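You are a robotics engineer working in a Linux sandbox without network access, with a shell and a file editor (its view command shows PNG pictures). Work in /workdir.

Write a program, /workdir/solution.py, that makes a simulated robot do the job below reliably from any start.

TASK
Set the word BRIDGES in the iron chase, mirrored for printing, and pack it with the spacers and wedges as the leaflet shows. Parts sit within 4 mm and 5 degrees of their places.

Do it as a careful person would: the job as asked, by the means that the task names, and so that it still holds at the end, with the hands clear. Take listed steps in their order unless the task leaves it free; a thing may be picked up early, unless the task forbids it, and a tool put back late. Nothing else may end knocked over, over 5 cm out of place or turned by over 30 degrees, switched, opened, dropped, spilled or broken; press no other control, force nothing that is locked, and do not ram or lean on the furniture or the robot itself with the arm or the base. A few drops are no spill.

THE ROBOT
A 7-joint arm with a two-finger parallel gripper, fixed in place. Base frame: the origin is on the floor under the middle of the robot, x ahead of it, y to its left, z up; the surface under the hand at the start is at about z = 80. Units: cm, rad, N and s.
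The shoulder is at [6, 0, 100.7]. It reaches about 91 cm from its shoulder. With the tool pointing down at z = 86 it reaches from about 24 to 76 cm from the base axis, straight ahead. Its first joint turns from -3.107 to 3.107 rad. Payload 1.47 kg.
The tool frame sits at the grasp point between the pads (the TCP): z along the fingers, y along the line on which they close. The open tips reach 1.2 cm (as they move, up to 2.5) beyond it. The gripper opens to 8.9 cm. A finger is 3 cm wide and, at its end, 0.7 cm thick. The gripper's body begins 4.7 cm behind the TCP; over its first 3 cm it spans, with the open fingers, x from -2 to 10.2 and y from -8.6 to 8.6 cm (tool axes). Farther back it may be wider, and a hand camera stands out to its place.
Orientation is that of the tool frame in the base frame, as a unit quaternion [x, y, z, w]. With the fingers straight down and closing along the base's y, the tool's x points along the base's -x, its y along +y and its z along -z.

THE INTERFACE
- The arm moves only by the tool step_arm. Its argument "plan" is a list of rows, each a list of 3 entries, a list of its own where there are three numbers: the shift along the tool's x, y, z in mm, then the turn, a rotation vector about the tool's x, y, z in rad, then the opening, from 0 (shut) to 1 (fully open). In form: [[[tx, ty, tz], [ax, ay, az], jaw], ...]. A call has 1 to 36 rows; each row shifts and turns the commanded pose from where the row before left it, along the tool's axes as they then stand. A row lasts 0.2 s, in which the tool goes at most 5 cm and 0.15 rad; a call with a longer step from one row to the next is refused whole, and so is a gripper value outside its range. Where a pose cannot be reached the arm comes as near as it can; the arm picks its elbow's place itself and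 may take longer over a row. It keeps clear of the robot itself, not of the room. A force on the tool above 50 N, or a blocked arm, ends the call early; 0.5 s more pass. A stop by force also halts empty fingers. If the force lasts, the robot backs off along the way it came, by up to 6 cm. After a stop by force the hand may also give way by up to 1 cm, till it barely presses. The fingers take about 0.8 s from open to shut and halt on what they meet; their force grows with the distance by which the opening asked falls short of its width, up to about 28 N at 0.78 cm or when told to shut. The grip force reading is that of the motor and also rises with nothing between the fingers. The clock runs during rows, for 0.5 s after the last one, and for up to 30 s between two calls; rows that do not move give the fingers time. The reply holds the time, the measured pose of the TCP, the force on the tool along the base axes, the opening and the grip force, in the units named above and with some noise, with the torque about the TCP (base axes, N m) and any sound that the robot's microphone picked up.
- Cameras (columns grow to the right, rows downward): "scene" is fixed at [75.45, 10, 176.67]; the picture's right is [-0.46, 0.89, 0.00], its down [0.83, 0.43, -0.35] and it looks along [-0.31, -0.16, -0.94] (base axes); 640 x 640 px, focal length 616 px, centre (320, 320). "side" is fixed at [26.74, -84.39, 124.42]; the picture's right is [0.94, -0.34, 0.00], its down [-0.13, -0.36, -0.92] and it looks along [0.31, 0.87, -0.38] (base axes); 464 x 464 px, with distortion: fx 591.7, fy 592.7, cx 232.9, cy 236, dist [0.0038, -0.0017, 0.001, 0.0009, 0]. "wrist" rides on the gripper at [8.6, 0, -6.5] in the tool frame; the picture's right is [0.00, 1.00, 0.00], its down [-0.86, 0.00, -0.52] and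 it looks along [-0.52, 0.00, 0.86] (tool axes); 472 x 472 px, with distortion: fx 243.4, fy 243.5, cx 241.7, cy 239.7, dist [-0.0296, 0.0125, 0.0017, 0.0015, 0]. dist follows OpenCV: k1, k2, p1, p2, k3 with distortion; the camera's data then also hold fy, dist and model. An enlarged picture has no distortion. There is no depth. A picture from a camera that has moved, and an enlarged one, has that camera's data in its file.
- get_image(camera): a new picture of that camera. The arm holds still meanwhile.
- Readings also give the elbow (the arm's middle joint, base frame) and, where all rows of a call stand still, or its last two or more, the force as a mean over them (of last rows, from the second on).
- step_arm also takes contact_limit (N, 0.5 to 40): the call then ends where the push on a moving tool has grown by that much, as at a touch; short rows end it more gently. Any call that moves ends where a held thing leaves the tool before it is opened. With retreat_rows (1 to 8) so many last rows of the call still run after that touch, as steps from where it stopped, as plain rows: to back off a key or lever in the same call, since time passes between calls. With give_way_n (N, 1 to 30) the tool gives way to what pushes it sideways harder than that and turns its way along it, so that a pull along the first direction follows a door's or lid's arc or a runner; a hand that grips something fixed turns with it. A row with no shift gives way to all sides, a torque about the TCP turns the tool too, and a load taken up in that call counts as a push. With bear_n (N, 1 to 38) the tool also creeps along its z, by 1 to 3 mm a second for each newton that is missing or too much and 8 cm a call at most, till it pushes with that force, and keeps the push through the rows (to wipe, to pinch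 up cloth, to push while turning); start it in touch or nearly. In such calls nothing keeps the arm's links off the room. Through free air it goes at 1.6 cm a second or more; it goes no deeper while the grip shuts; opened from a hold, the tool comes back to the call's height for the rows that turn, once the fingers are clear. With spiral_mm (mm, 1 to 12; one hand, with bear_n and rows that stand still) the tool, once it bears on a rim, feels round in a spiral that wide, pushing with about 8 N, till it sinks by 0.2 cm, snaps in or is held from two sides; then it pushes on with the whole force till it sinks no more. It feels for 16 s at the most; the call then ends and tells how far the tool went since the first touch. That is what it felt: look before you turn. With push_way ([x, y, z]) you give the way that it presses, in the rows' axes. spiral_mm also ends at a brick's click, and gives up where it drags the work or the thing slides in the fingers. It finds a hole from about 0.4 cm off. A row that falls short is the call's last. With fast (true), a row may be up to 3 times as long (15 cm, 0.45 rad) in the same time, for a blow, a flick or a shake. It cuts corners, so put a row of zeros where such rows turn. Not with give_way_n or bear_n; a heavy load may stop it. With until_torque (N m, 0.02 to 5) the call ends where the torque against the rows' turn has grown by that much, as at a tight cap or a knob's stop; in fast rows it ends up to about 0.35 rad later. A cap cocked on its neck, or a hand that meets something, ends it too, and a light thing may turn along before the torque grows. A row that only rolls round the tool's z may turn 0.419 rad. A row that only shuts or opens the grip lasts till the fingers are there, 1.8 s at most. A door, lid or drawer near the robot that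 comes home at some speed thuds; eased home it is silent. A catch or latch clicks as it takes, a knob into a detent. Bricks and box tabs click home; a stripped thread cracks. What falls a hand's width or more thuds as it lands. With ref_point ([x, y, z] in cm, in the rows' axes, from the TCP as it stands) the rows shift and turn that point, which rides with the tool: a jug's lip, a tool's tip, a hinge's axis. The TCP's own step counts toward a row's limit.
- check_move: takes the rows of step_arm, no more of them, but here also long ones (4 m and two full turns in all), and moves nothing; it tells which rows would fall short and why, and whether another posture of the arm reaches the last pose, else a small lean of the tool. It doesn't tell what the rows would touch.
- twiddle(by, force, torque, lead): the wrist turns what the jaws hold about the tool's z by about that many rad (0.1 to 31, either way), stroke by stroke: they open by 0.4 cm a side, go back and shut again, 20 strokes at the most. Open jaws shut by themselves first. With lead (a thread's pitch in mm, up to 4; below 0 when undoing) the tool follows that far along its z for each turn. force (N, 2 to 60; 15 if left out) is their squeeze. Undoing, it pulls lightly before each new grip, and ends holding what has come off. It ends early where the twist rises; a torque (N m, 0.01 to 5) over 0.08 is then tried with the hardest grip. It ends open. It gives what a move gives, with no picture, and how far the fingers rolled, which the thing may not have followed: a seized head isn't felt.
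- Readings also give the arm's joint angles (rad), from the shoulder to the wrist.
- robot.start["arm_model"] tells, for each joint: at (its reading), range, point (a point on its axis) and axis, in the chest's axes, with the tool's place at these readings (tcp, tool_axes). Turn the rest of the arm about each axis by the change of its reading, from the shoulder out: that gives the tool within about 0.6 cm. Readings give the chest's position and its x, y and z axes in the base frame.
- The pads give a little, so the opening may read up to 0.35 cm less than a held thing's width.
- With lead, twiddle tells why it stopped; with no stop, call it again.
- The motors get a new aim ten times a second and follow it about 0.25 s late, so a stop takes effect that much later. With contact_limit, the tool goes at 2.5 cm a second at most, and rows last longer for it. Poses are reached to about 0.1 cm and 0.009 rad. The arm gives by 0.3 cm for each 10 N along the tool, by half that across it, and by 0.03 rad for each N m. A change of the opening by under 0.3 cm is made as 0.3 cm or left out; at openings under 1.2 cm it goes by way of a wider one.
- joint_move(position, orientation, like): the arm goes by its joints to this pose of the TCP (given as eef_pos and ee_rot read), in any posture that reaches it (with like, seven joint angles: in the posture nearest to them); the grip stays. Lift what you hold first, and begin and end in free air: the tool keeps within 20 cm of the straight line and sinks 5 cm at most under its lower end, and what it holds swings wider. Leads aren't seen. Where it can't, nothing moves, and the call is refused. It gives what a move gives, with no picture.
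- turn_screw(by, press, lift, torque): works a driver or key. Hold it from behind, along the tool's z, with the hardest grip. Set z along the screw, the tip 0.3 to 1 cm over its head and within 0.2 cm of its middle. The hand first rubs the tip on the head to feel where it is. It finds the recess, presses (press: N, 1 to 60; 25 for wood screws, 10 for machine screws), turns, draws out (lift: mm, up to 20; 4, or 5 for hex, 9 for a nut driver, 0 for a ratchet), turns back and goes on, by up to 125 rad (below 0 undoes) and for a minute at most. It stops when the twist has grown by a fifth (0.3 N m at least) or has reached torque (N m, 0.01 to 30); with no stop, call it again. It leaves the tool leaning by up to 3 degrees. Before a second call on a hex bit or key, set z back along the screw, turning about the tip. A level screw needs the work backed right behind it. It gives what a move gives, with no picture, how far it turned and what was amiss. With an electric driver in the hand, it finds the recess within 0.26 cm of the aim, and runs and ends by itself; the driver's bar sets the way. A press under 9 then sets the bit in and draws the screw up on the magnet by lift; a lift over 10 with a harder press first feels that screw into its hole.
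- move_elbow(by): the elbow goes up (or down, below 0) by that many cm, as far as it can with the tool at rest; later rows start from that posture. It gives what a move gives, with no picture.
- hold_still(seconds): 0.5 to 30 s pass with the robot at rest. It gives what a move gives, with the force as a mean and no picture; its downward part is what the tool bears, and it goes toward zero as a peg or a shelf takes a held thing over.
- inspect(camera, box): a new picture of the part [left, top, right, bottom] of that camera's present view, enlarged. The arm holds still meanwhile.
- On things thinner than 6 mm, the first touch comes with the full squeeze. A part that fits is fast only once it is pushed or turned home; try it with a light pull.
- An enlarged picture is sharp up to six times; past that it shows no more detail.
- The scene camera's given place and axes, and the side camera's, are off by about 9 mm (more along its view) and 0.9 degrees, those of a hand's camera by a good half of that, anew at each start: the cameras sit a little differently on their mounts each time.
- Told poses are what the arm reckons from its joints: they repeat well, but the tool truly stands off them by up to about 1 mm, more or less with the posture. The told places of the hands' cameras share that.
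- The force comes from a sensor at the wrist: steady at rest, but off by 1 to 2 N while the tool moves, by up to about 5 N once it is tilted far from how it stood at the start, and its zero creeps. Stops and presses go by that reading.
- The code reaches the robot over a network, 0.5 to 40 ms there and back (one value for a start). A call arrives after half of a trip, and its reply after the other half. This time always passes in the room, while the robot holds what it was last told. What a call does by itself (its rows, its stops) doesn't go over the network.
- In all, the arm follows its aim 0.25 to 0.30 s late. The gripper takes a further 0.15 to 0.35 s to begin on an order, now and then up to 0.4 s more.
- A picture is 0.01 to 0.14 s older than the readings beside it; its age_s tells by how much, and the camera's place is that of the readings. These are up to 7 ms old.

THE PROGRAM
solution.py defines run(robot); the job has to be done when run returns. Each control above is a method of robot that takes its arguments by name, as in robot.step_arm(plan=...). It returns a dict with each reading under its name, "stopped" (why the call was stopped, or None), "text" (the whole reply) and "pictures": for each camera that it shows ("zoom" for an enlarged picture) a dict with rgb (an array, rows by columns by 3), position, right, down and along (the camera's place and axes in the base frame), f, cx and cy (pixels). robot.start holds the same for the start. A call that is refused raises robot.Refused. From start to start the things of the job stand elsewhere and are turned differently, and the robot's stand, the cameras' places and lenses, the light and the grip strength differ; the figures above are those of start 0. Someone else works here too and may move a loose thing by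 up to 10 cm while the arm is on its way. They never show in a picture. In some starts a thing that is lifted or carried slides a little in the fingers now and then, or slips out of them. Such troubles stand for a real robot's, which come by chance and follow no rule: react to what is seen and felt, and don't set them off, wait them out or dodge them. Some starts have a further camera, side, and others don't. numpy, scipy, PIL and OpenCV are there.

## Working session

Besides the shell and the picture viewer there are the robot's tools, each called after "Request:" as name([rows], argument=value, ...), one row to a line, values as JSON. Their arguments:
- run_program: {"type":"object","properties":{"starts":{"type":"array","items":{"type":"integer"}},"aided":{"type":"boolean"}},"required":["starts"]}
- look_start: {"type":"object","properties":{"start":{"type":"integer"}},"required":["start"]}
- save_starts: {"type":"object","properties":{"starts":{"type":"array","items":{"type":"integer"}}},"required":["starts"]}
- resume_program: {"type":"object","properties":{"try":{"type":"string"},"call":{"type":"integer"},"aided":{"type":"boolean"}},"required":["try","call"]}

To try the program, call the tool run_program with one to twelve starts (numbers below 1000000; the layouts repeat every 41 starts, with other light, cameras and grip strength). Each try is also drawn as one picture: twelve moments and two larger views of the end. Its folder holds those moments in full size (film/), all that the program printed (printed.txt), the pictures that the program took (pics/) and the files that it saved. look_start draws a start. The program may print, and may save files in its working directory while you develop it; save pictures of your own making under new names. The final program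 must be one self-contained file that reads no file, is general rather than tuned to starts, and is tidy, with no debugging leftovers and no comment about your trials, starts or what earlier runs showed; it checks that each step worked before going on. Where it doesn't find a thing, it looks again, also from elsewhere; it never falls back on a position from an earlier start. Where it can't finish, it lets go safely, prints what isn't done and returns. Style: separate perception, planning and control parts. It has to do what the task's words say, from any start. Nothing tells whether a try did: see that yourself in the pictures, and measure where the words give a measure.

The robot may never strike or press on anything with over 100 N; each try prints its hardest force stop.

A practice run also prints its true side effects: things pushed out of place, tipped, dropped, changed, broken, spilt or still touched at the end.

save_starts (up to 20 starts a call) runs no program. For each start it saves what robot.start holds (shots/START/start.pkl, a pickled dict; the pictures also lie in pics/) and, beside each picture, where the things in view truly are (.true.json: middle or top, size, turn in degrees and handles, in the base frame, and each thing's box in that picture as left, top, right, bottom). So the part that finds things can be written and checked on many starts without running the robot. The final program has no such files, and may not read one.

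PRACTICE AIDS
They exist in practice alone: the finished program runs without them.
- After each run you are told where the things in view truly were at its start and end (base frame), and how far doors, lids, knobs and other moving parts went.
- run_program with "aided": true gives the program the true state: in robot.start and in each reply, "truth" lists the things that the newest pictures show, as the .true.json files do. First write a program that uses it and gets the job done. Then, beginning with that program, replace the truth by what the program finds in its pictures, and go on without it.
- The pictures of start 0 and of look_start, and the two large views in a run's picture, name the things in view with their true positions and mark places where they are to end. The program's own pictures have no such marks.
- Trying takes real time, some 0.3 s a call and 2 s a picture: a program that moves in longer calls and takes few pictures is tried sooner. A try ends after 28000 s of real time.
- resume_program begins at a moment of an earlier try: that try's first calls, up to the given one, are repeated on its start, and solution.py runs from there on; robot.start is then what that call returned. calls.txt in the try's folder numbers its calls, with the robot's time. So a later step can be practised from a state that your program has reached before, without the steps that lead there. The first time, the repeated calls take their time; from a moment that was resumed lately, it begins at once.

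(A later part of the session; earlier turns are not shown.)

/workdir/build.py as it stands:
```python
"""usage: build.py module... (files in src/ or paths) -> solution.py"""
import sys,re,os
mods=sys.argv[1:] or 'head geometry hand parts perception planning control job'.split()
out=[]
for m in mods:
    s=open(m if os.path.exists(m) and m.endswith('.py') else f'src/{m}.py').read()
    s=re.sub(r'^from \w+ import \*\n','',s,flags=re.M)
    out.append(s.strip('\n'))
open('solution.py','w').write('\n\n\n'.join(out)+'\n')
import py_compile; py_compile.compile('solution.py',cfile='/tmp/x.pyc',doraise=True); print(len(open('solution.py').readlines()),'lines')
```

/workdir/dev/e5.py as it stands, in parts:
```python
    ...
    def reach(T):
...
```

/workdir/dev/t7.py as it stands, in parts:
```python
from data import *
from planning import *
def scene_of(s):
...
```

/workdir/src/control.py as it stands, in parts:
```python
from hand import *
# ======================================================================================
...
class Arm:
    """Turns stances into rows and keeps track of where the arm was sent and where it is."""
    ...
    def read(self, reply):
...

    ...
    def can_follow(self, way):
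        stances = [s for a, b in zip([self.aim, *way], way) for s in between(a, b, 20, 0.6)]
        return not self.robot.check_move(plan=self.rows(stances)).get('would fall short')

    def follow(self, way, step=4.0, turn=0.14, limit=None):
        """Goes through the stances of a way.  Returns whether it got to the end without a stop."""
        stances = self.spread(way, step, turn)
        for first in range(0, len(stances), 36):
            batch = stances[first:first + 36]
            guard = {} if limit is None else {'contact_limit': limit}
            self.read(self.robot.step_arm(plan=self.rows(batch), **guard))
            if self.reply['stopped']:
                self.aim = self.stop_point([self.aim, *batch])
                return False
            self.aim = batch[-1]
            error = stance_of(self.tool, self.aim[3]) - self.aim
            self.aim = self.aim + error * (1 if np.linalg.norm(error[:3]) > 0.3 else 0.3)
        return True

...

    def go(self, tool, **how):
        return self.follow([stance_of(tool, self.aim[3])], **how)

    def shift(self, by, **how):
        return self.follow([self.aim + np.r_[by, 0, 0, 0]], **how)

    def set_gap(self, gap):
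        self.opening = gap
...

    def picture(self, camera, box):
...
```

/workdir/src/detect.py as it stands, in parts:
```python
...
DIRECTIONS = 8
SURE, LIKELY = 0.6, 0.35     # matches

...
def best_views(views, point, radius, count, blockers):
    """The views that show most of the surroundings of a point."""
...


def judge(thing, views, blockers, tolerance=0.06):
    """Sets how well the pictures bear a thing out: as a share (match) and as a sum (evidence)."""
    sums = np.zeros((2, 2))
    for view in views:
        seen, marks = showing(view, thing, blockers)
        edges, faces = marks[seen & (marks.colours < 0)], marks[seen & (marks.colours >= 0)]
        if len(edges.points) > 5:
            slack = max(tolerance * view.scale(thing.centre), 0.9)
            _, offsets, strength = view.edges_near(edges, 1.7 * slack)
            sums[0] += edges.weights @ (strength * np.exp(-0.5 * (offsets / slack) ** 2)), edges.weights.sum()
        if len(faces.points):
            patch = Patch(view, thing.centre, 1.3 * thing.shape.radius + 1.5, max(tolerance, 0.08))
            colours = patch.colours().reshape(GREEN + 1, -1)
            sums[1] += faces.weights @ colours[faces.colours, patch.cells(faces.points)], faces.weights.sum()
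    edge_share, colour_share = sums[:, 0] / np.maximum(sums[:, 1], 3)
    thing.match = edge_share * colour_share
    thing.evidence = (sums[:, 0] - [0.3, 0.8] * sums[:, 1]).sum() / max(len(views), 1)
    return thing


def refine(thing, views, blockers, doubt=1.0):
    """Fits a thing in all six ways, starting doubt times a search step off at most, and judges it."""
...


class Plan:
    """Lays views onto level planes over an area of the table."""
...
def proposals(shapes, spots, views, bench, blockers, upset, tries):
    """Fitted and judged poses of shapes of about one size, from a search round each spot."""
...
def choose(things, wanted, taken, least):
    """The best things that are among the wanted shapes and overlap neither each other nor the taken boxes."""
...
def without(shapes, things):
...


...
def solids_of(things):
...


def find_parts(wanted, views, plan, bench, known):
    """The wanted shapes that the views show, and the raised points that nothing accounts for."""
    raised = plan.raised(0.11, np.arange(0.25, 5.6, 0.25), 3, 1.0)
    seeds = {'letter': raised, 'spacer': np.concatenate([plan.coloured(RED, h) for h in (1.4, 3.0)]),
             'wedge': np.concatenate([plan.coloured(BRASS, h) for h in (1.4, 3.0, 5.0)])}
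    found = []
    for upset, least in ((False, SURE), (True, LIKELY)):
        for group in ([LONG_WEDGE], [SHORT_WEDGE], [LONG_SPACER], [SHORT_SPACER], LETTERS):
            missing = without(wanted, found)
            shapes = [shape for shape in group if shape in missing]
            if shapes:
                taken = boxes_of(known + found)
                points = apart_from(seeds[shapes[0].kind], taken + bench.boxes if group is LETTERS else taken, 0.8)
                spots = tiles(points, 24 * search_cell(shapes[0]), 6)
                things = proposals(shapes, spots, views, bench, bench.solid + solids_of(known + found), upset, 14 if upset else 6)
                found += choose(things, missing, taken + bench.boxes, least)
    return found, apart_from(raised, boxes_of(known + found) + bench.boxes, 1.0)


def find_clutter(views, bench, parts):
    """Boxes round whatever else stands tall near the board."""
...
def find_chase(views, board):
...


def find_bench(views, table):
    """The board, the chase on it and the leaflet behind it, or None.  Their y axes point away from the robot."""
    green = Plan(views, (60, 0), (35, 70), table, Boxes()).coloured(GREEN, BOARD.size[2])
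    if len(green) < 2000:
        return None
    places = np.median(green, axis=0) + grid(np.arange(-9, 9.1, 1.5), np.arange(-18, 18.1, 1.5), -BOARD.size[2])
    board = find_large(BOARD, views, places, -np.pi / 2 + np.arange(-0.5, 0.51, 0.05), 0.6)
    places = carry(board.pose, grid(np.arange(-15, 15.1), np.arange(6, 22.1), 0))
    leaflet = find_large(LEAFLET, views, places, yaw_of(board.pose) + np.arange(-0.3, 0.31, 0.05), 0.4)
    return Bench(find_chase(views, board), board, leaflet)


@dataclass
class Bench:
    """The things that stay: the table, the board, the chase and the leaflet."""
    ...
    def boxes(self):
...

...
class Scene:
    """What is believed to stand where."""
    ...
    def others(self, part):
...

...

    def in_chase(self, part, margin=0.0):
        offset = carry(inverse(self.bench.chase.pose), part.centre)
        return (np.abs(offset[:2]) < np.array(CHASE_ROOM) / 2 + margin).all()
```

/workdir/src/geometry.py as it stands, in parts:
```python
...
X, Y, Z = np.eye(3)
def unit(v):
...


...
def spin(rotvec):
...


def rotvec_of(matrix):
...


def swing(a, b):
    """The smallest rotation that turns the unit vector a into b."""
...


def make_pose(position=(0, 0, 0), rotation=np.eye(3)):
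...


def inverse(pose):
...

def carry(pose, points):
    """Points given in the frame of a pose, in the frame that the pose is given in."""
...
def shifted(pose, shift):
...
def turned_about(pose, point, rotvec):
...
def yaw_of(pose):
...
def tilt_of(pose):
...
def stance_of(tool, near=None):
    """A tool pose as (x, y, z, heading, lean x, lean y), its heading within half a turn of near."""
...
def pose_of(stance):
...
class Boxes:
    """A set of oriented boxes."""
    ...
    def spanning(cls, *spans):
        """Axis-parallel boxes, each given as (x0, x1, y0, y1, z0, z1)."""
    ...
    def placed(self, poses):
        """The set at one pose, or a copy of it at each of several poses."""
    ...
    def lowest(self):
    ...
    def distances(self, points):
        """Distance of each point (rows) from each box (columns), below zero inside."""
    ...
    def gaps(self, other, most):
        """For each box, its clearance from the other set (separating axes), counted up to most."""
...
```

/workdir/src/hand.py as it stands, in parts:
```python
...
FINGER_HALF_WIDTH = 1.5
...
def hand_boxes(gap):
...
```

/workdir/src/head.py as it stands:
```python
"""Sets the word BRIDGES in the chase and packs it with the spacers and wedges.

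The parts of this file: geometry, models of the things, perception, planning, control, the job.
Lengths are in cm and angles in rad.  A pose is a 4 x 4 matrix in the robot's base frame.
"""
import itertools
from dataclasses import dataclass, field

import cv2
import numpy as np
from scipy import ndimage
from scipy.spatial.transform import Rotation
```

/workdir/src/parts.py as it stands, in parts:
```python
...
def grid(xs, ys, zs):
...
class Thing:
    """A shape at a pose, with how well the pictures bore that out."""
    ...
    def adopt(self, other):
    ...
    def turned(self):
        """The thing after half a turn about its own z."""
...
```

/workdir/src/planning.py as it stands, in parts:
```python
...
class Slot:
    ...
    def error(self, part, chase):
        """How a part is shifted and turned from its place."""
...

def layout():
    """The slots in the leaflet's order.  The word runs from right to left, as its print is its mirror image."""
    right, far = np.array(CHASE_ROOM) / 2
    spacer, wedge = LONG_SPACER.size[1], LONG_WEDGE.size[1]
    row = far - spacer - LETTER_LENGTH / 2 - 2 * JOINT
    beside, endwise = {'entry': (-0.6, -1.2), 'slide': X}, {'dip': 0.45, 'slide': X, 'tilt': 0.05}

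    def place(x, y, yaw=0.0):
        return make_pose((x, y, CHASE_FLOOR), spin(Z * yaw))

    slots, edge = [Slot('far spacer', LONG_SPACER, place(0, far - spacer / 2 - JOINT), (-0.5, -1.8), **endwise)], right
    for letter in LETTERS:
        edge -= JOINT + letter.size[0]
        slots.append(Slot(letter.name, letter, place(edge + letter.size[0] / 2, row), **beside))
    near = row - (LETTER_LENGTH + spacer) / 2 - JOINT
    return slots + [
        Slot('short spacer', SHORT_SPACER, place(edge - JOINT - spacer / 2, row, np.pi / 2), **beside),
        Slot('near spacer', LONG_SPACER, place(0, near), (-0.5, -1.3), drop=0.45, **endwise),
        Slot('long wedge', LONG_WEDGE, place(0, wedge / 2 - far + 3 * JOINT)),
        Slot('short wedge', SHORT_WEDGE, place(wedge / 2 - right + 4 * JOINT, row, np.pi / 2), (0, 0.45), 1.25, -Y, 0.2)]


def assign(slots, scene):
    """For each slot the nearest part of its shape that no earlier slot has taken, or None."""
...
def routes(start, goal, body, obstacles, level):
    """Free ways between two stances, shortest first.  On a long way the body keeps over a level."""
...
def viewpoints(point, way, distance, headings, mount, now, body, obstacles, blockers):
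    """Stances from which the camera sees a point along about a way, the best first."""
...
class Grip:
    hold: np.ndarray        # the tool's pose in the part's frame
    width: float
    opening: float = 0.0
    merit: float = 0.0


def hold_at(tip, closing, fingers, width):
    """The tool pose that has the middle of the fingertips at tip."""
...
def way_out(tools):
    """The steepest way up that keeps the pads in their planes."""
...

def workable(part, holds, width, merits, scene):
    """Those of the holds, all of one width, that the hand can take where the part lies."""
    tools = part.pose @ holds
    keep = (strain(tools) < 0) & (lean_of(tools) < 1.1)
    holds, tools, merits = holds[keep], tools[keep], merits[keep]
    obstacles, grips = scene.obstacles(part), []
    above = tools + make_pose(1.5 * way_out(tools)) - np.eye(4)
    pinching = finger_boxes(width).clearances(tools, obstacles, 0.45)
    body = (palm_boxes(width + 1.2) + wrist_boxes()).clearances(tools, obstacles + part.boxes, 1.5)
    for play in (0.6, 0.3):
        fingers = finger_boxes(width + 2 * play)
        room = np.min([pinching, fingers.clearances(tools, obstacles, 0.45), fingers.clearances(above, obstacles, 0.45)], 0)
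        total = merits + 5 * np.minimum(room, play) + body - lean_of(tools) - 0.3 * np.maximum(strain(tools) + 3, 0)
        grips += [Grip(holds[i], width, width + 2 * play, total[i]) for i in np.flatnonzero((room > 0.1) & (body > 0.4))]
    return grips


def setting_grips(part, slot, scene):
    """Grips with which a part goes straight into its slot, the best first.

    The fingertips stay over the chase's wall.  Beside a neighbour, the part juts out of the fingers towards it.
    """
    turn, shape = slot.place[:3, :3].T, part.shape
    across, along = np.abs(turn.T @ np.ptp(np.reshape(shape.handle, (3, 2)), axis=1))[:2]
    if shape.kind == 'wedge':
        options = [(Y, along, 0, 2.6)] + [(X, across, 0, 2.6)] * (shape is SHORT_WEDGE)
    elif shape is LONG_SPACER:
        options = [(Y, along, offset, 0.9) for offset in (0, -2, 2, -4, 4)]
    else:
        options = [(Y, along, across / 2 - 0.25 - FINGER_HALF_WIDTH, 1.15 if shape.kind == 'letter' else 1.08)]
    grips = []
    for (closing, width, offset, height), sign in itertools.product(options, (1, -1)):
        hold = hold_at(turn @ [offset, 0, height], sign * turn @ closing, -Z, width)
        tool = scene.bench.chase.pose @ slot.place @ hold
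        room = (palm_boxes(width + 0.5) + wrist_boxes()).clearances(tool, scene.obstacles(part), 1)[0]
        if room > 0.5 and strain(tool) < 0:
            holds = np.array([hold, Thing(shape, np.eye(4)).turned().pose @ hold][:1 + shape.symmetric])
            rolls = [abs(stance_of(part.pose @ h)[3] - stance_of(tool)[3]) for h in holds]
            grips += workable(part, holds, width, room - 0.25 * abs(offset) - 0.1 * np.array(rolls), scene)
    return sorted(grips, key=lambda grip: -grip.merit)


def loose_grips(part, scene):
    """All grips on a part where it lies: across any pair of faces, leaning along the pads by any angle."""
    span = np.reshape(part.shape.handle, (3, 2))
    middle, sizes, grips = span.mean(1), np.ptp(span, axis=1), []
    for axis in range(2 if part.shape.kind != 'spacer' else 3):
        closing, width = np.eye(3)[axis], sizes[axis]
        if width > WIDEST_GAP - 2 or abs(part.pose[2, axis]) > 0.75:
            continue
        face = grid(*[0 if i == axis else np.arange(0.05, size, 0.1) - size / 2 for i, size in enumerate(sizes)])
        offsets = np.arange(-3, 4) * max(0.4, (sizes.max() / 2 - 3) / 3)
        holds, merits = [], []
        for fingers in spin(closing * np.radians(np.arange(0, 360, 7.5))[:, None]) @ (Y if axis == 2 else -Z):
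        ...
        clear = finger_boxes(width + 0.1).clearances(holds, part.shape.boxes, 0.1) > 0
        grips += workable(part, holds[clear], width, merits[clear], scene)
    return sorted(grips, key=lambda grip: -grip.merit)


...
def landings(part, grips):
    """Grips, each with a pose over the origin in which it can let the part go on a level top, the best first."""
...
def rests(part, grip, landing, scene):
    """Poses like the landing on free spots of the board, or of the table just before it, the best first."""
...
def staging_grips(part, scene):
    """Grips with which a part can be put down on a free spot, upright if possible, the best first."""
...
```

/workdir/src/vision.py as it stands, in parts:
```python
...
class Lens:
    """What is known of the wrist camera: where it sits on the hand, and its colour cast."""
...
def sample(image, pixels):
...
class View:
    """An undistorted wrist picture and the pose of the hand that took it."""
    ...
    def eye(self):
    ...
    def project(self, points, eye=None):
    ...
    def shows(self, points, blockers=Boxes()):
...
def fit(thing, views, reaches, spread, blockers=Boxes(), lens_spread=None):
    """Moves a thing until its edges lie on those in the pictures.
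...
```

```bash
cd /workdir && cat > src/job.py <<'E'
from control import *
# ======================================================================================
# The job
# ======================================================================================

TABLE = 80.0    # about
TRIES = 9       # for each slot


class Setback(Exception):
    """A step did not work; the job goes on after a new look."""


class Mover:
    """Takes the hand, and the part in it, round the things of the scene."""

    def __init__(self, arm, scene):
        self.arm, self.scene = arm, scene
        self.part = self.grip = None

    def body(self):
        hand = hand_boxes(self.arm.gap)
        return hand + self.part.shape.boxes.placed(inverse(self.grip.hold)) if self.part else hand

    def follow(self, way, **how):
        """Returns whether the way was free; a part that is no longer in the fingers is a setback."""
        arrived = self.arm.follow(way, **how)
        if self.part:
            if not arrived:
                self.arm.set_gap(0)
            if self.arm.gap < self.grip.width - 0.45:
                lost, self.part = self.part, None
                lost.pose = self.arm.tool @ inverse(self.grip.hold)
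                raise Setback(lost, f'the {lost.shape.name} slipped out')
            self.part.pose = self.arm.tool @ inverse(self.grip.hold)
        return arrived

    def go(self, tool, **how):
        return self.follow([stance_of(tool, self.arm.aim[3])], **how)

    def shift(self, by, **how):
        return self.follow([self.arm.aim + np.r_[by, 0, 0, 0]], **how)

    def travel(self, goal, then=()):
        """Goes to a stance by a free route, if there is one from whose end the stances in then are in reach."""
        bench = self.scene.bench
        level = (bench.chase.pose[2, 3] if bench else TABLE) + (3.3 if self.part else 5)
        ways = routes(self.arm.aim, goal, self.body(), self.scene.obstacles(self.part), level)
        for way in itertools.islice(ways, 3):
            if self.arm.can_follow([*way, *then]):
                if not self.follow(way, step=3.0 if self.part else 4.5):
                    raise Setback(None, f'the arm was stopped: {self.arm.reply["stopped"]}')
                return True
        return False

    def rise(self, height):
        """Goes up along the pads."""
        way = way_out(self.arm.tool)
        return self.shift(way * height / way[2], step=1.2)


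class Scout:
    """Takes the wrist camera about and keeps the scene up to date."""

    def __init__(self, mover):
        self.mover, self.arm, self.scene = mover, mover.arm, mover.scene
        self.lens = Lens(self.arm.robot.start['pictures']['wrist'], self.arm.tool)
        self.chance = np.random.default_rng(0)

    def snap(self, point, radius):
        """A view of the surroundings of a point from where the hand is."""
        local = carry(inverse(self.arm.tool @ self.lens.mount), point)
        half = np.clip(radius / local[2] * self.lens.focal, 45, self.lens.size.min() / 2)
        middle = np.clip(local[:2] / local[2] * self.lens.focal + self.lens.centre, half, self.lens.size - half)
        return View(self.arm.picture('wrist', [*(middle - half), *(middle + half)]), self.arm.tool, self.arm.gap, self.lens)

    def aim_at(self, point, way, distance, headings=None, over=None):
        """Brings the camera to where it sees a point along about a way, with the hand over a height."""
        if headings is None:
            headings = [self.arm.aim[3], *np.radians([-135, -90, -45, 0, 45, 90, 135])]
        obstacles = self.scene.obstacles()
        if over:
            obstacles += Boxes.spanning((-100, 200, -150, 150, 0, over - 1.5))
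        stances = viewpoints(point, way, distance, headings, self.lens.mount, self.arm.aim, self.mover.body(), obstacles,
                             self.scene.blockers_at(point))
        return any(self.mover.travel(stance) for stance in itertools.islice(stances, 0, 24, 4))

    def look(self, point, ways, distance, radius, **how):
        return [self.snap(point, radius) for way in ways if self.aim_at(point, way, distance, **how)]

    def find_bench(self):
        """Finds the board, the chase and the leaflet from high up, and fits the camera's place on the hand."""
        self.scene.clutter = Boxes.spanning((25, 200, -150, 150, 0, TABLE + 24))
        views = []
        for x, ys in ((58, (-22, 0, 22)), (48, (40, 0, -40)), (68, (-30, 0, 30))):
            for y in ys:
                views += self.look(np.array([x, y, TABLE]), [-Z], 42, np.inf, headings=[0.0], over=TABLE + 30)
            bench = find_bench(views, TABLE)
            if bench and min(thing.match for thing in vars(bench).values()) > LIKELY:
                break
        else:
            return False
        self.scene.bench, self.scene.clutter, middle = bench, Boxes(), bench.chase.centre
        for heading, way, distance in ((90, (0.1, 0, -1), 30), (90, (0.2, -0.55, -1), 21), (90, (0.1, 0.25, -1), 21),
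                                       (0, (0.5, 0, -1), 22), (0, (0.05, 0, -1), 22), (-90, (0.1, -0.25, -1), 21),
                                       (-90, (0.2, 0.55, -1), 21), (-90, (0.1, 0, -1), 30)):
            views += self.look(middle, [way], distance, 13.5, headings=[np.radians(heading)], over=bench.table + 8)
        calibrate(bench, views)
        return bench.chase.match > LIKELY

    def survey(self, middle, half_size, spacing=15, distance=38):
        """Looks an area over for the parts that are not known.  Returns whole-frame views of it too."""
        scene, views, wide = self.scene, [], []
        xs, ys = (np.linspace(-half, half, int(np.ceil(2 * half / spacing - 0.4)) + 1) for half in half_size)
        over = scene.bench.table + 29 if distance > 30 else scene.bench.table + 10
        for k, y in enumerate(ys if self.arm.aim[1] < middle[1] else ys[::-1]):
            for x in xs[::-1 if k % 2 else 1]:
                point = np.array([middle[0] + x, middle[1] + y, scene.bench.chase.pose[2, 3]])
                if self.aim_at(point, -Z, distance, headings=[0.0] if distance > 30 else None, over=over):
                    views.append(self.snap(point, 0.55 * distance))
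                    wide += [self.snap(point, np.inf)] if not len(scene.parts) else []
        if views:
            for part in list(scene.parts):
                self.confirm(part, views)
            plan = Plan(views, middle, np.array(half_size) + 0.3 * distance, scene.bench.table, scene.bench.leaflet.solid)
            found, litter = find_parts(without(PARTS, scene.parts), views, plan, scene.bench, scene.parts)
            scene.parts += found
            if wide:
                scene.litter, scene.clutter = litter, find_clutter(wide, scene.bench, scene.parts)

    def survey_all(self):
        shift = self.chance.uniform(-4, 4, 3) if self.scene.parts else 0
        self.survey(self.scene.bench.chase.centre + shift, (14, 40))

    def search_round(self, point):
        self.survey(point + self.chance.uniform(-1.5, 1.5, 3), (8, 8), 9, 27)

    def confirm(self, part, views):
        """Fits a part anew in those views that show it, and forgets it if they show that it is gone."""
        blockers = self.scene.blockers(part)
        views = best_views(views, part.centre + 0.5 * Z, min(part.shape.radius, 3), 4, blockers)
        if len(views) > 1:
            fitted = refine(part, views, blockers, 0.4)
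            if fitted.match < LIKELY:
                fitted = max(fitted, refine(part, views, blockers), key=lambda t: t.match)
            if fitted.match > LIKELY:
                part.adopt(fitted)
            elif fitted.match < DOUBTFUL:
                self.scene.parts.remove(part)

    def examine(self, part, open_shapes):
        """Looks closely at a part and its neighbours.  It may turn out to be another of the open shapes, or gone."""
        scene, out = self.scene, unit(part.centre * [1, 1, 0])
        side = 0.4 * np.cross(Z, out)
        ways = [0.35 * out + side - Z, 0.1 * out - side - Z]
        if part.shape.kind == 'letter' and part.pose[2, 2] < 0.5:
            face = unit(part.pose[:3, 2 if part.pose[2, 2] > -0.5 else 0] * [1, 1, 0])
            ways = [0.8 * face - Z, -0.8 * face - Z, 0.4 * np.cross(Z, face) - Z]
        views = self.look(part.centre, ways, 17 + part.shape.radius, 5.5 + 0.7 * part.shape.radius)
        if not views:
            raise Setback(None, f'there is no view of the {part.shape.name}')
        best = recognise(part, [s for s in open_shapes if s.kind == 'letter'], views, scene)
        if best.match < LIKELY:
            raise Setback(part, f'the {part.shape.name} is not where it was')
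        for other in scene.others(part):
            if other.shape is best.shape is not part.shape:
                other.shape = part.shape
        part.adopt(best)
        for other in scene.others(part):
            if other.boxes.gaps(part.boxes, 4).min() < 4:
                self.confirm(other, views)
        return views

    def refit_chase(self, views):
        """Fits the chase anew and takes the parts in it along.  Returns whether it is still about where it was."""
        scene, chase = self.scene, self.scene.bench.chase
        blockers = solids_of(scene.parts)
        fitted = judge(fit(chase, views, [0.4, 0.3, 0.2, 0.12, 0.1], [0.3, 0.3, 0, 0, 0, 0.03], blockers), views, blockers)
        if fitted.match > LIKELY:
            self.move_chase(fitted)
        return fitted.match > LIKELY

    def move_chase(self, fitted):
        chase = self.scene.bench.chase
        for part in self.scene.parts:
            if part is not self.mover.part and self.scene.in_chase(part):
                part.pose = fitted.pose @ inverse(chase.pose) @ part.pose
        chase.adopt(fitted)

    def check_forme(self):
        """Looks at the chase and at all that is in it."""
        bench = self.scene.bench
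        ways = [(0.15, 0.3, -1), (0.15, -0.3, -1)][::1 if self.arm.aim[3] > 0 else -1]
        views = self.look(bench.chase.centre, ways, 21, 12.5)
        if not self.refit_chase(views):
            wide = self.look(bench.chase.centre, ways, 38, np.inf, over=bench.table + 29)
            found = find_chase(wide, bench.board) if wide else None
            if not found or found.match < LIKELY:
                raise Setback(None, 'the chase is not to be seen')
            self.move_chase(Thing(CHASE, shifted(found.pose, Z * (bench.chase.pose[2, 3] - found.pose[2, 3]))))
            views = self.look(bench.chase.centre, ways, 21, 12.5)
            self.refit_chase(views)
        for part in [part for part in self.scene.parts if self.scene.in_chase(part, 1)]:
            self.confirm(part, views)
        return views

    def check_hold(self):
        """Looks at the part in the fingers and at what lies under it.  Returns the view."""
        part, grip = self.mover.part, self.mover.grip
        view = self.snap(part.centre, np.inf if part.shape.radius > 3 or self.scene.in_chase(part, 3) else 6)
        part.adopt(fit_held(part, view))
        grip.hold = inverse(part.pose) @ self.arm.tool
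        return view


class Compositor:
    """Sets the parts one after another and checks each."""

    def __init__(self, robot):
        self.arm, self.scene, self.slots = Arm(robot), Scene(), layout()
        self.mover = Mover(self.arm, self.scene)
        self.scout = Scout(self.mover)

    @property
    def chase(self):
        return self.scene.bench.chase

    def open_slots(self):
        """The slots that are not filled as they should be, in their order, each with its part or None."""
        return {slot: part for slot, part in assign(self.slots, self.scene).items()
                if part is None or not slot.is_filled_by(part, self.chase)}

    def work(self):
        """Does the job.  Returns what is not done."""
        self.arm.opening = 0
        self.mover.shift(Z * max(TABLE + 34 - self.arm.aim[2], 0))
        if not self.scout.find_bench():
            return ['the chase was not found']
        self.scout.survey_all()
        tries = dict.fromkeys(self.slots, 0)
        while self.open_slots():
            slot, part = next(iter(self.open_slots().items()))
            tries[slot] += 1
            if tries[slot] > TRIES:
                break
            try:
                self.advance(slot, part)
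            except Setback as setback:
                self.recover(*setback.args)
        return [f'the {slot.name} is not in its place' for slot in self.open_slots()]

    def advance(self, slot, part):
        """Takes the next step towards filling a slot."""
        open_slots = self.open_slots()
        strays = [other for other in open_slots.values() if other and other is not part and self.scene.in_chase(other, 1.5)
                  and not any(s.is_near(other, self.chase) for s in open_slots if open_slots[s] is other)]
        if part is None:
            self.scout.survey_all()
        elif slot.is_near(part, self.chase):
            self.snug(part, slot)
            self.scout.check_forme()
        elif strays:
            self.set_aside([strays[0]], self.scout.examine(strays[0], [s.shape for s in open_slots]))
        else:
            views = self.scout.examine(part, [s.shape for s in open_slots])
            if part.shape is slot.shape:
                if self.pick(part, setting_grips(part, slot, self.scene), views):
                    self.set_in(slot)
                    self.snug(part, slot)
                    self.scout.check_forme()
                else:
                    loose = [other for other in open_slots.values() if other and other.boxes.gaps(part.boxes, 6).min() < 6]
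                    self.set_aside(sorted(loose, key=lambda other: np.linalg.norm(other.centre - part.centre)), views)

    def set_aside(self, parts, views):
        """Puts the first of the parts that can be taken on a free spot, upright if it can."""
        for part in parts:
            if self.pick(part, staging_grips(part, self.scene), views):
                return self.put_down()
        raise Setback(parts[0], f'the {parts[0].shape.name} cannot be taken')

    def pick(self, part, grips, views):
        """Lifts a part with the first of the grips that the arm can reach.  Returns False if there is none."""
        mover, arm = self.mover, self.arm
        for grip in itertools.islice(grips, 6):
            tool = part.pose @ grip.hold
            back = way_out(tool) * (3 + np.ptp(part.boxes.corners()[..., 2]) / 4)
            if mover.travel(stance_of(shifted(tool, back)), [stance_of(tool)]):
                break
        else:
            return False
        arm.set_gap(grip.opening)
        view, blockers = self.scout.snap(part.centre, 4 + part.shape.radius), self.scene.blockers(part)
        part.adopt(refine(part, [*views, view], blockers, 0.4))
        if judge(Thing(part.shape, part.pose), [view], blockers, 0.1).match < DOUBTFUL:
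            raise Setback(part, f'the {part.shape.name} is no longer there')
        if np.linalg.norm((part.pose @ grip.hold - tool)[:3, 3]) < 0.5:
            tool = squared(part.pose @ grip.hold, tool)
        mover.go(shifted(tool, back))
        if not mover.go(tool, step=0.35, limit=4):
            raise Setback(part, f'the fingers met something beside the {part.shape.name}')
        if not -0.45 < arm.set_gap(0) - grip.width < 0.3:
            arm.set_gap(grip.opening)
            raise Setback(part, f'the fingers did not close on the {part.shape.name} as they should')
        mover.part, mover.grip = part, Grip(inverse(pinched(part, arm.tool, grip)) @ arm.tool, grip.width, grip.opening)
        mover.shift(3 * Z, step=1.0)
        return True

    def let_go(self, opening):
        self.mover.part = None
        self.arm.set_gap(opening)
        self.mover.rise(3.2)

    def put_down(self):
        """Puts the part in the fingers on a free spot."""
        mover, part, grip = self.mover, self.mover.part, self.mover.grip
        self.scout.check_hold()
        options = (pose for _, landing in landings(part, [grip])
                   for pose in itertools.islice(rests(part, grip, landing, self.scene), 0, 24, 6))
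        for pose in itertools.islice(options, 16):
            if mover.travel(stance_of(shifted(pose @ grip.hold, 2.5 * Z)), [stance_of(pose @ grip.hold)]):
                break
        else:
            pose = shifted(part.pose, Z * (self.scene.bench.table - part.boxes.lowest()))
        self.lower(part.boxes.lowest() - part.shape.boxes.placed(pose).lowest())
        part.pose = settled(part)
        self.let_go(grip.width + 1.2)

    def lower(self, depth, limit=2.0):
        """Goes down till a touch, which is expected after a depth.  Returns how much deeper than that it came."""
        before = self.arm.tool[2, 3]
        if depth < 0.6 or self.mover.shift(-Z * (depth - 0.5), step=0.35, limit=limit + 1):
            self.mover.shift(Z * (before - depth - 0.5 - self.arm.tool[2, 3]), step=0.08, limit=limit)
        return before - self.arm.tool[2, 3] - depth

    def set_in(self, slot):
        """Takes the part in the fingers into the chase, up against its neighbour, and lets it go."""
        mover, part, grip = self.mover, self.mover.part, self.mover.grip
        place = slot.place_for(grip, part, self.chase)

        def tool_at(height, offset=(0, 0)):
            return self.chase.pose @ slot.on_way_in(place, height, offset) @ grip.hold

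        if not mover.travel(stance_of(tool_at(3.0))):
            raise Setback(None, f'there is no way to the place of the {slot.name}')
        planned = grip.hold
        if not self.scout.refit_chase([self.scout.check_hold()]):
            raise Setback(self.chase, 'the chase is not where it was')
        if not slot.allows(planned, grip.hold):
            raise Setback(None, f'the {slot.name} has slid in the fingers')
        across = np.cross(Z, slot.slide)[:2] if np.any(slot.slide) else Y[:2]
        for offset in (0, 0.2, -0.2):
            mover.go(tool_at(3.0, offset * across))
            if mover.go(tool_at(max(slot.dip, 0.6), offset * across), step=0.25, limit=2.5):
                break
            mover.shift(Z * 0.8)
        else:
            raise Setback(self.chase, f'something is in the way of the {slot.name}')
        if np.any(slot.slide):
            mover.go(tool_at(slot.dip, offset * across), step=0.1, limit=2)
            way = self.chase.pose[:3, :3] @ slot.slide
            mover.shift(way * (0.3 * bool(slot.tilt) - np.dot(slot.entry, slot.slide[:2])), step=0.06, limit=1.3)
            if slot.tilt:
                end = carry(part.pose, np.zeros(3)) + way * slot.shape.size[0] / 2
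                mover.go(turned_about(pose_of(self.arm.aim), end, np.cross(way, Z) * slot.tilt), step=0.1, turn=0.01, limit=3)
        height = part.pose[2, 3] - self.chase.pose[2, 3] - CHASE_FLOOR
        if not slot.drop:
            self.lower(height)
        self.let_go(grip.width + 0.5)

    def snug(self, part, slot):
        """Pushes a part that stands near its place up to it, or presses a wedge down, with the shut fingers."""
        shift = slot.error(part, self.chase)[0]
        if slot.shape.kind == 'wedge':
            top = carry(part.pose, Z * part.shape.size[2])
            self.fingertips_over(top, 0.8)
            self.lower(0.8 + max(shift[2], 0), limit=6)
            self.mover.rise(2.5)
            part.pose = shifted(part.pose, -Z * shift[2])
            return
        if shift[0] < -0.25 and slot.shape is not LONG_SPACER:
            self.push(part, X, -shift[0])
        if shift[1] < -0.15 or shift[0] > -0.25:
            self.push(part, Y, -shift[1])

    def fingertips_over(self, point, height):
        """Brings the shut fingers over a point, their flat backs facing the chase's long sides."""
        self.arm.set_gap(0)
        ahead = self.chase.pose[:3, 1]
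        tools = [hold_at(point + height * Z, sign * ahead, -Z, 0) for sign in (1, -1)]
        stances = sorted((stance_of(tool) for tool in tools), key=lambda s: abs(s[3] - self.arm.aim[3]))
        if not any(self.mover.travel(stance) for stance in stances):
            raise Setback(None, 'there is no way to the chase')

    def push(self, part, way, distance):
        """Slides a part along a way in the chase's frame, with the fingertips just over the wall."""
        spot, run_up = pushing_spot(part, way, self.scene)
        self.fingertips_over(spot, 2.2)
        if not self.mover.shift(-2.2 * Z, step=0.35, limit=3):
            raise Setback(self.chase, f'the fingers met something beside the {part.shape.name}')
        way = self.chase.pose[:3, :3] @ way
        if self.mover.shift(way * (run_up + max(distance - 0.9, -0.7)), step=0.2, limit=2):
            self.mover.shift(way * (min(distance, 0.2) + 0.7 + 0.25), step=0.05, limit=1.2)
        part.pose = shifted(part.pose, way * distance)
        self.mover.follow([self.arm.aim + np.r_[-0.5 * way + Z * rise, 0, 0, 0] for rise in (0, 2.5)], step=1.2)

    def recover(self, doubted, reason):
        """Frees the hand after a setback and looks again for the thing that is in doubt."""
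        print(f'Looking again: {reason}.')
        try:
            self.mover.rise(3)
            if self.mover.part:
                self.put_down()
            if doubted in self.scene.parts:
                self.scene.parts.remove(doubted)
                self.scout.search_round(doubted.centre)
            if doubted is self.chase or (doubted and self.scene.in_chase(doubted, 6)):
                self.scout.check_forme()
        except Setback as setback:
            print(f'That failed too: {setback.args[1]}.')
            if setback.args[0] in self.scene.parts:
                self.scene.parts.remove(setback.args[0])

    def withdraw(self):
        """Lets go of what is still held and takes the hand clear."""
        if self.mover.part:
            self.put_down()
        self.mover.travel(np.array([42, 0, TABLE + 28, self.arm.aim[3], 0, 0]))


def run(robot):
    compositor = Compositor(robot)
    try:
        undone = compositor.work()
        compositor.withdraw()
    except Setback as setback:
        undone = [setback.args[1]]
    print(f'Not done: {"; ".join(undone)}.' if undone else 'BRIDGES is set and packed.')
E
python3 - <<'E'
p='/workdir/src/control.py'; s=open(p).read()
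s=s.replace("from hand import *","from planning import *")
s=s.replace('''    def go(self, tool, **how):
        return self.follow([stance_of(tool, self.aim[3])], **how)

    def shift(self, by, **how):
        return self.follow([self.aim + np.r_[by, 0, 0, 0]], **how)

''','')
open(p,'w').write(s)
p='/workdir/src/detect.py'; s=open(p).read()
s=s.replace("SURE, LIKELY = 0.6, 0.35 ","SURE, LIKELY, DOUBTFUL = 0.6, 0.35, 0.2 ")
s=s.replace("            found += choose(things, missing, taken + bench.boxes, least)","            found += map(righted, choose(things, missing, taken + bench.boxes, least))")
s=s.replace('''def find_parts(''','''def righted(thing):
    """A spacer is the same upside down: gives it the pose in which its z points up."""
    if thing.shape.kind == 'spacer' and thing.pose[2, 2] < -0.5:
        thing.pose = thing.pose @ make_pose(Z * thing.shape.size[2], spin(X * np.pi))
    return thing


def recognise(part, letters, views, scene):
    """What close views show at a part's place: the part, or one of the letters that it may be mistaken for."""
    blockers = scene.blockers(part)
    rivals = [refine(thing, views, blockers) for thing in (part, part.turned())[:2 - part.shape.symmetric]]
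    shapes = {part.shape, *letters} if part.shape.kind == 'letter' else {part.shape}
    for upset in (False, True):
        sure = max(rival.match for rival in rivals) > SURE and (part.pose[2, 2] > 0.7 or not upset)
        if not (sure and (upset or len(shapes) == 1)):
            rivals += proposals(list(shapes), [part.centre], views, scene.bench, blockers, upset, 5 if upset else 2)
    return righted(max(rivals, key=lambda thing: thing.evidence))


def fit_held(part, view):
    """A part between the pads can only have slid along them and turned about the line on which they close."""
    closing = np.abs(part.pose[:3, :3].T @ view.tool[:3, 1]) > 0.7
    near = judge(fit(part, [view], [0.15, 0.1], np.r_[0.06 * ~closing, 0.01 * closing]), [view], Boxes())
    far = judge(fit(part, [view], [0.7, 0.5, 0.35, 0.25, 0.15, 0.1], np.r_[0.5 * ~closing, 0.15 * closing]), [view], Boxes())
    return far if far.match > near.match + 0.08 else near


def find_parts(''')
s=s.replace('''@dataclass
class Bench:''','''def calibrate(bench, views):
    """Fits the chase together with the camera's place on the hand, then the rest of the bench and the colour cast."""
    lens = views[0].lens
    bench.chase = fit(bench.chase, views, [1.5, 1.2, 1, 0.8, 0.6, 0.4, 0.3, 0.2, 0.12, 0.1], [1, 1, 0.7, 0, 0, 0.03],
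                      lens_spread=[0.5] * 3 + [0.012] * 3)
    floor = carry(bench.chase.pose, grid([-6, 0, 6], [-2, 2], CHASE_FLOOR))
    white = np.median(np.concatenate([sample(view.rgb, view.project(floor))[view.shows(floor)] for view in views]), 0)
    lens.white = np.float32(white / white.mean())
    judge(bench.chase, views, Boxes(), 0.1)
    table = bench.chase.pose[2, 3] - BOARD.size[2]
    for thing in (bench.board, bench.leaflet):
        thing.pose[2, 3] = table
        thing.pose = fit(thing, views, [1.6, 1.2, 0.8, 0.5, 0.3, 0.2], [1, 1, 0, 0, 0, 0.03], bench.chase.solid).pose


@dataclass
class Bench:''')
s=s.replace('''    def in_chase(''','''    def blockers_at(self, point):
        """What could hide a point, leaving out the parts right at it."""
        far = [part for part in self.parts if part.boxes.distances(point[None]).min() > 2]
        return self.bench.leaflet.solid + solids_of(far) if self.bench else Boxes()

    def in_chase(''')
open(p,'w').write(s)
p='/workdir/src/planning.py'; s=open(p).read()
s=s.replace('''

def layout():''','''
    def is_filled_by(self, part, chase):
        shift, turn = self.error(part, chase)
        return (np.abs(shift) < [0.27, 0.22, 0.25]).all() and np.linalg.norm(turn) < 0.06

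    def is_near(self, part, chase):
        """Whether pushing, or pressing a wedge, will bring a part into its place."""
        shift, turn = self.error(part, chase)
        if self.shape.kind == 'wedge':
            return (np.abs(shift) < [0.27, 0.3, 0.8]).all() and np.linalg.norm(turn) < 0.15
        return (shift > [-1.3, -2.6, -0.3]).all() and (shift < 0.3).all() and (np.abs(turn) < [0.08, 0.08, 0.3]).all()

    def place_for(self, grip, part, chase):
        """Of the poses that fill the slot, the one that suits a grip."""
        places = [self.place, Thing(self.shape, self.place).turned().pose][:1 + self.shape.symmetric]
        return places[grip.variant]

    def on_way_in(self, place, height, offset):
        """The part's pose at the entry, with its lowest edge at a height over the floor."""
        end = place[:3, 3] + np.array(self.slide) * self.shape.size[0] / 2
        return shifted(turned_about(place, end, np.cross(Z, self.slide) * self.tilt), [*np.add(self.entry, offset), height])

    def allows(self, planned, hold):
        """Whether a hold is still close enough to the planned one to set the part with it."""
        change = inverse(planned) @ hold
        sideways = 1.5 if self.shape is LONG_SPACER else 0.5 if self.shape.kind == 'wedge' else 0.25
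        return abs(change[0, 3]) < sideways and -0.5 < change[2, 3] < 0.2 and np.linalg.norm(rotvec_of(change[:3, :3])) < 0.1


def layout():''')
s=s.replace('''    def place_for(self, grip, part, chase):
        """Of the poses that fill the slot, the one that suits a grip."""
        places = [self.place, Thing(self.shape, self.place).turned().pose][:1 + self.shape.symmetric]
        return places[grip.variant]

''','')
s=s.replace('''    def on_way_in(self, place, height, offset):''','''    def on_way_in(self, height, offset):''').replace("end = place[:3, 3] + np.array(self.slide)","end = self.place[:3, 3] + np.array(self.slide)").replace("return shifted(turned_about(place, end,","return shifted(turned_about(self.place, end,")
s=s.replace('''    hold: np.ndarray        # the tool's pose in the part's frame
    width: float
    opening: float = 0.0
    merit: float = 0.0
''','''    hold: np.ndarray        # the tool's pose in the part's frame
    width: float
    opening: float = 0.0
    merit: float = 0.0
    turned: bool = False    # whether that frame is the one after half a turn of a symmetric part
''')
s=s.replace('''            holds = np.array([hold, Thing(shape, np.eye(4)).turned().pose @ hold][:1 + shape.symmetric])
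            rolls = [abs(stance_of(part.pose @ h)[3] - stance_of(tool)[3]) for h in holds]
            grips += workable(part, holds, width, room - 0.25 * abs(offset) - 0.1 * np.array(rolls), scene)
''','''            for turned, pose in enumerate([part.pose, part.turned().pose][:1 + shape.symmetric]):
                roll = abs(stance_of(pose @ hold)[3] - stance_of(tool)[3])
                found = workable(part, pose, hold[None], width, np.array([room - 0.25 * abs(offset) - 0.1 * roll]), scene)
                grips += [replace(grip, turned=bool(turned)) for grip in found]
''')
s=s.replace("def workable(part, holds, width, merits, scene):","def workable(part, pose, holds, width, merits, scene):").replace("    tools = part.pose @ holds\n    keep","    tools = pose @ holds\n    keep").replace("workable(part, holds[clear]","workable(part, part.pose, holds[clear]")
s=s.rstrip('\n')+'''


def squared(tool, planned):
    """A tool pose moved to where it is wanted, with the planned fingers' direction."""
    return make_pose(tool[:3, 3], swing(tool[:3, 2], planned[:3, 2]) @ tool[:3, :3])


def pinched(part, tool, grip):
    """A part's pose once the pads have squared and centred it."""
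    closing = part.pose[:3, :3] @ grip.hold[:3, 1]
    handle = carry(part.pose, np.reshape(part.shape.handle, (3, 2)).mean(1))
    pose = turned_about(part.pose, handle, rotvec_of(swing(closing, tool[:3, 1])))
    return shifted(pose, tool[:3, 1] * (tool[:3, 1] @ (tool[:3, 3] - handle)))


def settled(part):
    """A part's pose once it has sunk onto its nearest face."""
    axis = np.argmax(np.abs(part.pose[2, :3]))
    up = part.pose[:3, axis] * np.sign(part.pose[2, axis])
    corners = part.boxes.corners().reshape(-1, 3)
    pose = turned_about(part.pose, corners[np.argmin(corners[:, 2])], rotvec_of(swing(up, Z)))
    return righted(Thing(part.shape, pose)).pose


def pushing_spot(part, way, scene):
    """Where the shut fingertips start a push along a way in the chase's frame, and how far that is from the part."""
    chase = scene.bench.chase.pose
    corners = part.shape.boxes.placed(inverse(chase) @ part.pose).corners().reshape(-1, 3)
    middle, run_up = corners.mean(0), 0.95 if way[1] else 0.4
    spot = middle + way * ((corners @ way).min() - middle @ way - (0.82 if way[1] else FINGER_HALF_WIDTH) - run_up)
    clear_of_walls = (np.abs(spot[:2]) + [FINGER_HALF_WIDTH, 1.45] < np.array(CHASE_ROOM) / 2 - 0.3).all()
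    low = clear_of_walls and part.shape is LONG_SPACER
    return carry(chase, [*spot[:2], CHASE_FLOOR + (0.4 if low else 1.2)]), run_up
'''
open(p,'w').write(s)
p='/workdir/src/job.py'; s=open(p).read()
s=s.replace("        place = slot.place_for(grip, part, self.chase)\n","").replace("slot.on_way_in(place, height, offset)","slot.on_way_in(height, offset)")
s=s.replace('''            tool = part.pose @ grip.hold
            back =''','''            pose = (part.turned() if grip.turned else part).pose
            tool = pose @ grip.hold
            back =''')
s=s.replace('''        arm.set_gap(grip.opening)
        view, blockers''','''        part.pose = pose
        arm.set_gap(grip.opening)
        view, blockers''')
open(p,'w').write(s)
p='/workdir/src/head.py'; s=open(p).read(); s=s.replace("dataclass, field","dataclass, field, replace"); open(p,'w').write(s)
p='/workdir/build.py'; s=open(p).read()
s=s.replace("mods=sys.argv[1:] or 'head geometry hand parts perception planning control job'.split()","mods='head geometry hand parts vision detect planning control job'.split()+[f'dev/{m}.py' for m in sys.argv[1:]]"); open(p,'w').write(s)
E
cat > dev/trace.py <<'E'
from job import *
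import pickle, time, traceback
np.set_printoptions(precision=2, suppress=True, linewidth=220)
_L = open('trace.txt', 'w'); _S = dict(depth=0, truth={}, calls=0, t=0, views=[], comp=None)
def _log(*a): print(f"{_S['calls']:4d} {_S['t']:5.0f} " + ' ' * _S['depth'] + ' '.join(str(x) for x in a), file=_L, flush=True)
def _nm(t): return t.shape.name if isinstance(t, Thing) else getattr(t, 'name', '')
def _true(t):
    c = [x for x in _S['truth'].get(t.shape.name.lower(), [])]
    if not c: return ''
    x = min(c, key=lambda x: np.linalg.norm(t.centre - x['centre'])); return f" true-off {t.centre - x['centre']} yaw {x.get('yaw')} tilt {x.get('tilt')}"
def _th(t): return f"{t.shape.name} {t.centre} yaw {np.degrees(yaw_of(t.pose)):.0f} tilt {np.degrees(tilt_of(t.pose)):.0f} m{t.match:.2f}/{t.evidence:.0f}" + _true(t)
class _Robot:
    def __init__(s, r): s.r = r; s.start = r.start; s.Refused = r.Refused
    def __getattr__(s, n):
        def f(**k):
            r = getattr(s.r, n)(**k); _S['calls'] += 1; _S['t'] = r.get('t', _S['t'])
            T = {}
            for x in r.get('truth', []):
                if 'centre' in x: T.setdefault(x['name'].replace(' block', '').replace('iron ', ''), []).append(x)
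            _S['truth'].update(T)
            if n == 'step_arm' and (r['stopped'] or 'contact_limit' in k):
                _log(f"> {len(k['plan'])}r lim {k.get('contact_limit')} at {r['eef_pos']} F {r['force']} gap {r['finger_gap']}", str(r['stopped'] or '')[:110])
            if n == 'check_move' and r.get('would fall short'): _log('> short', str(r['would fall short'])[:160])
            return r
        return f
def _wrap(cls, name, after=None):
    old = getattr(cls, name)
    def f(self, *a, **k):
        _log(name, *[_nm(x) for x in a if _nm(x)]); _S['depth'] += 1; t0 = time.process_time()
        try:
            r = old(self, *a, **k)
            if after: after(self, r, *a)
            return r
        except Setback as e: _log('SETBACK', e.args[1]); raise
        finally: _S['depth'] -= 1
    setattr(cls, name, f)
def _parts(s, *a):
    for p in s.scene.parts: _log(_th(p))
    _log('clutter', s.scene.clutter.centres[:, :2].round(0).tolist()[:12], len(s.scene.clutter))
def _forme(s, *a):
    c = _S['comp']; _log(_th(c.chase))
    for sl, p in assign(c.slots, c.scene).items():
        if p and c.scene.in_chase(p, 1): e = sl.error(p, c.chase); _log(sl.name, e[0], np.degrees(e[1]).round(0), f'm{p.match:.2f}', '' if sl.is_filled_by(p, c.chase) else 'NOT')
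_wrap(Scout, 'find_bench', lambda s, r: [_log(_th(t)) for t in vars(s.scene.bench).values()] if r else 0)
_wrap(Scout, 'survey', _parts); _wrap(Scout, 'examine', lambda s, r, p, *a: _log(_th(p), len(r), 'views')); _wrap(Scout, 'check_forme', _forme)
_wrap(Compositor, 'pick', lambda s, r, p, *a: _log(r and f"{_th(p)} gap {s.arm.gap} open {s.mover.grip.opening:.1f} stance {s.arm.aim}"))
for _n in 'advance set_in put_down snug push recover set_aside'.split(): _wrap(Compositor, _n)
_fit_held = fit_held
def fit_held(part, view):
    r = _fit_held(part, view); d = inverse(view.tool) @ r.pose @ inverse(part.pose) @ view.tool
    _log('held', view.tool[:3, :3].T @ (r.centre - part.centre), np.degrees(rotvec_of(d[:3, :3])).round(1), _th(r)); return r
_refit = Scout.refit_chase
def _rf(s, v):
    b = s.scene.bench.chase.pose.copy(); r = _refit(s, v); c = s.scene.bench.chase
    _log('chase', r, (c.pose - b)[:2, 3], f'{np.degrees(yaw_of(c.pose) - yaw_of(b)):.1f} m{c.match:.2f}'); return r
Scout.refit_chase = _rf
_snap = Scout.snap
def _sn(s, point, radius):
    old = s.arm.picture; got = []
    s.arm.picture = lambda *a: got.append(old(*a)) or got[0]
    v = _snap(s, point, radius); del s.arm.picture
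    p = dict(got[0]); p['rgb'] = cv2.imencode('.jpg', p['rgb'], [1, 97, cv2.IMWRITE_JPEG_SAMPLING_FACTOR, cv2.IMWRITE_JPEG_SAMPLING_FACTOR_444])[1]
    sc = s.scene; b = sc.bench
    _S['views'].append(dict(call=_S['calls'], pic=p, tool=s.arm.tool.copy(), gap=s.arm.gap, mount=s.lens.mount.copy(), told=s.lens.told, white=s.lens.white,
        parts=[(PARTS.index(t.shape), t.pose.copy()) for t in sc.parts], bench=b and [t.pose.copy() for t in vars(b).values()], truth=dict(_S['truth']), radius=radius))
    return v
Scout.snap = _sn
_init = Compositor.__init__
def _in(s, r): _init(s, r); _S['comp'] = s
Compositor.__init__ = _in
_run = run
def run(robot):
    try: _run(_Robot(robot))
    except Exception: _log(traceback.format_exc()); print(traceback.format_exc()[-700:])
    print('calls', _S['calls'], 't', _S['t'], 'cpu', round(time.process_time()))
    pickle.dump(_S['views'], open('views.pkl', 'wb'))
E
python3 build.py trace && python3 -c "import sys; sys.path.insert(0,'src'); import job" && python3 dev/t7.py | head -5; df -h /workdir | tail -1
```

```text
1959 lines
0: 4.7 4.6 4.2 4.5
   letter D at [41.52 24.49 81.24] tilt 1 w2.8 m5.1 lean 1>0 rest [47.03 20.91 81.56] tilt 0 0.8s 4.3 4.7 4.3 4.5
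   short spacer at [ 48.88 -23.46  82.28] tilt 1 w1.3 m5.1 lean 1>0 rest [ 47.01 -26.59  81.56] tilt 0 1.0s 4.5 4.7 4.7 4.6
2: 4.6 4.6 4.4 4.3 3.9 4.4
   letter E at [72.22 23.32 81.1 ] tilt 1 w2.2 m4.1 lean 8>8 rest [52.09 18.48 81.47] tilt 0 0.3s 4.6 4.5 4.4 4.7 4.7 4.7
/dev/vda        252G  2.0G   80G   3% /
```

Request:
run_program(starts=[17], aided=true)

```text
start 17: the program ran to its end; ended at 1 s after 1 calls; force stops 0; side effects: none; picture: runs/011_start17/film.png
truly, at the start (base frame, cm): long spacer middle [55.6, -32.8, 82.3], turned -90.0 degrees; letter b block middle [40.1, 16.9, 82.7], turned -132.0 degrees; letter r block middle [61.1, 22.9, 81.9], turned -117.0 degrees; letter i block middle [52.8, 11.2, 82.7], turned 9.0 degrees; letter d block middle [44.6, 27.4, 81.9], turned 43.0 degrees; letter g block middle [40.4, 10.0, 82.7], turned 61.0 degrees; letter e block middle [52.4, 21.9, 82.7], turned -95.0 degrees; letter s block middle [43.5, -36.8, 82.7], turned 40.0 degrees; short spacer middle [45.9, -24.3, 82.3], turned -122.0 degrees; long spacer middle [50.9, -32.8, 82.3], turned -90.0 degrees; short wedge middle [42.5, -1.6, 83.4], turned -90.0 degrees; long wedge middle [42.5, -14.1, 83.4], turned -90.0 degrees; iron chase middle [52.3, -9.1, 82.1], turned -90.0 degrees; typesetting board middle [49.1, -9.1, 80.7], turned -90.0 degrees; printing forme leaflet middle [69.4, -10.5, 93.3], turned -90.0 degrees
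truly, at the end (base frame, cm): long spacer middle [55.6, -32.8, 82.3], turned -90.0 degrees; letter b block middle [40.1, 16.9, 82.7], turned -132.0 degrees; letter r block middle [61.1, 22.9, 81.9], turned -117.0 degrees; letter i block middle [52.8, 11.2, 82.7], turned 9.0 degrees; letter d block middle [44.6, 27.4, 81.9], turned 43.0 degrees; letter g block middle [40.4, 10.0, 82.7], turned 61.0 degrees; letter e block middle [52.4, 21.9, 82.7], turned -95.0 degrees; letter s block middle [43.5, -36.8, 82.7], turned 40.0 degrees; short spacer middle [45.9, -24.3, 82.3], turned -122.0 degrees; long spacer middle [50.9, -32.8, 82.3], turned -90.0 degrees; short wedge middle [42.5, -1.6, 83.4], turned -90.0 degrees; long wedge middle [42.5, -14.1, 83.4], turned -90.0 degrees; iron chase middle [52.3, -9.1, 82.1], turned -90.0 degrees; typesetting board middle [49.1, -9.1, 80.7], turned -90.0 degrees; printing forme leaflet middle [69.4, -10.5, 93.3], turned -90.0 degrees
   if not self.scout.find_bench():
           ~~~~~~~~~~~~~~~~~~~~~^^
  File "solution.py", line 1914, in f
    r = old(self, *a, **k)
  File "solution.py", line 1541, in find_bench
    bench = find_bench(views, TABLE)
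  File "solution.py", line 958, in find_bench
    green = Plan(views, (60, 0), (35, 70), table, Boxes()).coloured(GREEN, BOARD.size[2])
  File "solution.py", line 784, in coloured
    votes, count = cv2.split(self.total(images, height))
                             ~~~~~~~~~~^^^^^^^^^^^^^^^^
  File "solution.py", line 764, in total
    total = np.zeros(self.shape + images[0].shape[2:], np.float32)
                                  ~~~~~~^^^
IndexError: list index out of range

calls 1 t 1.0 cpu 1
```

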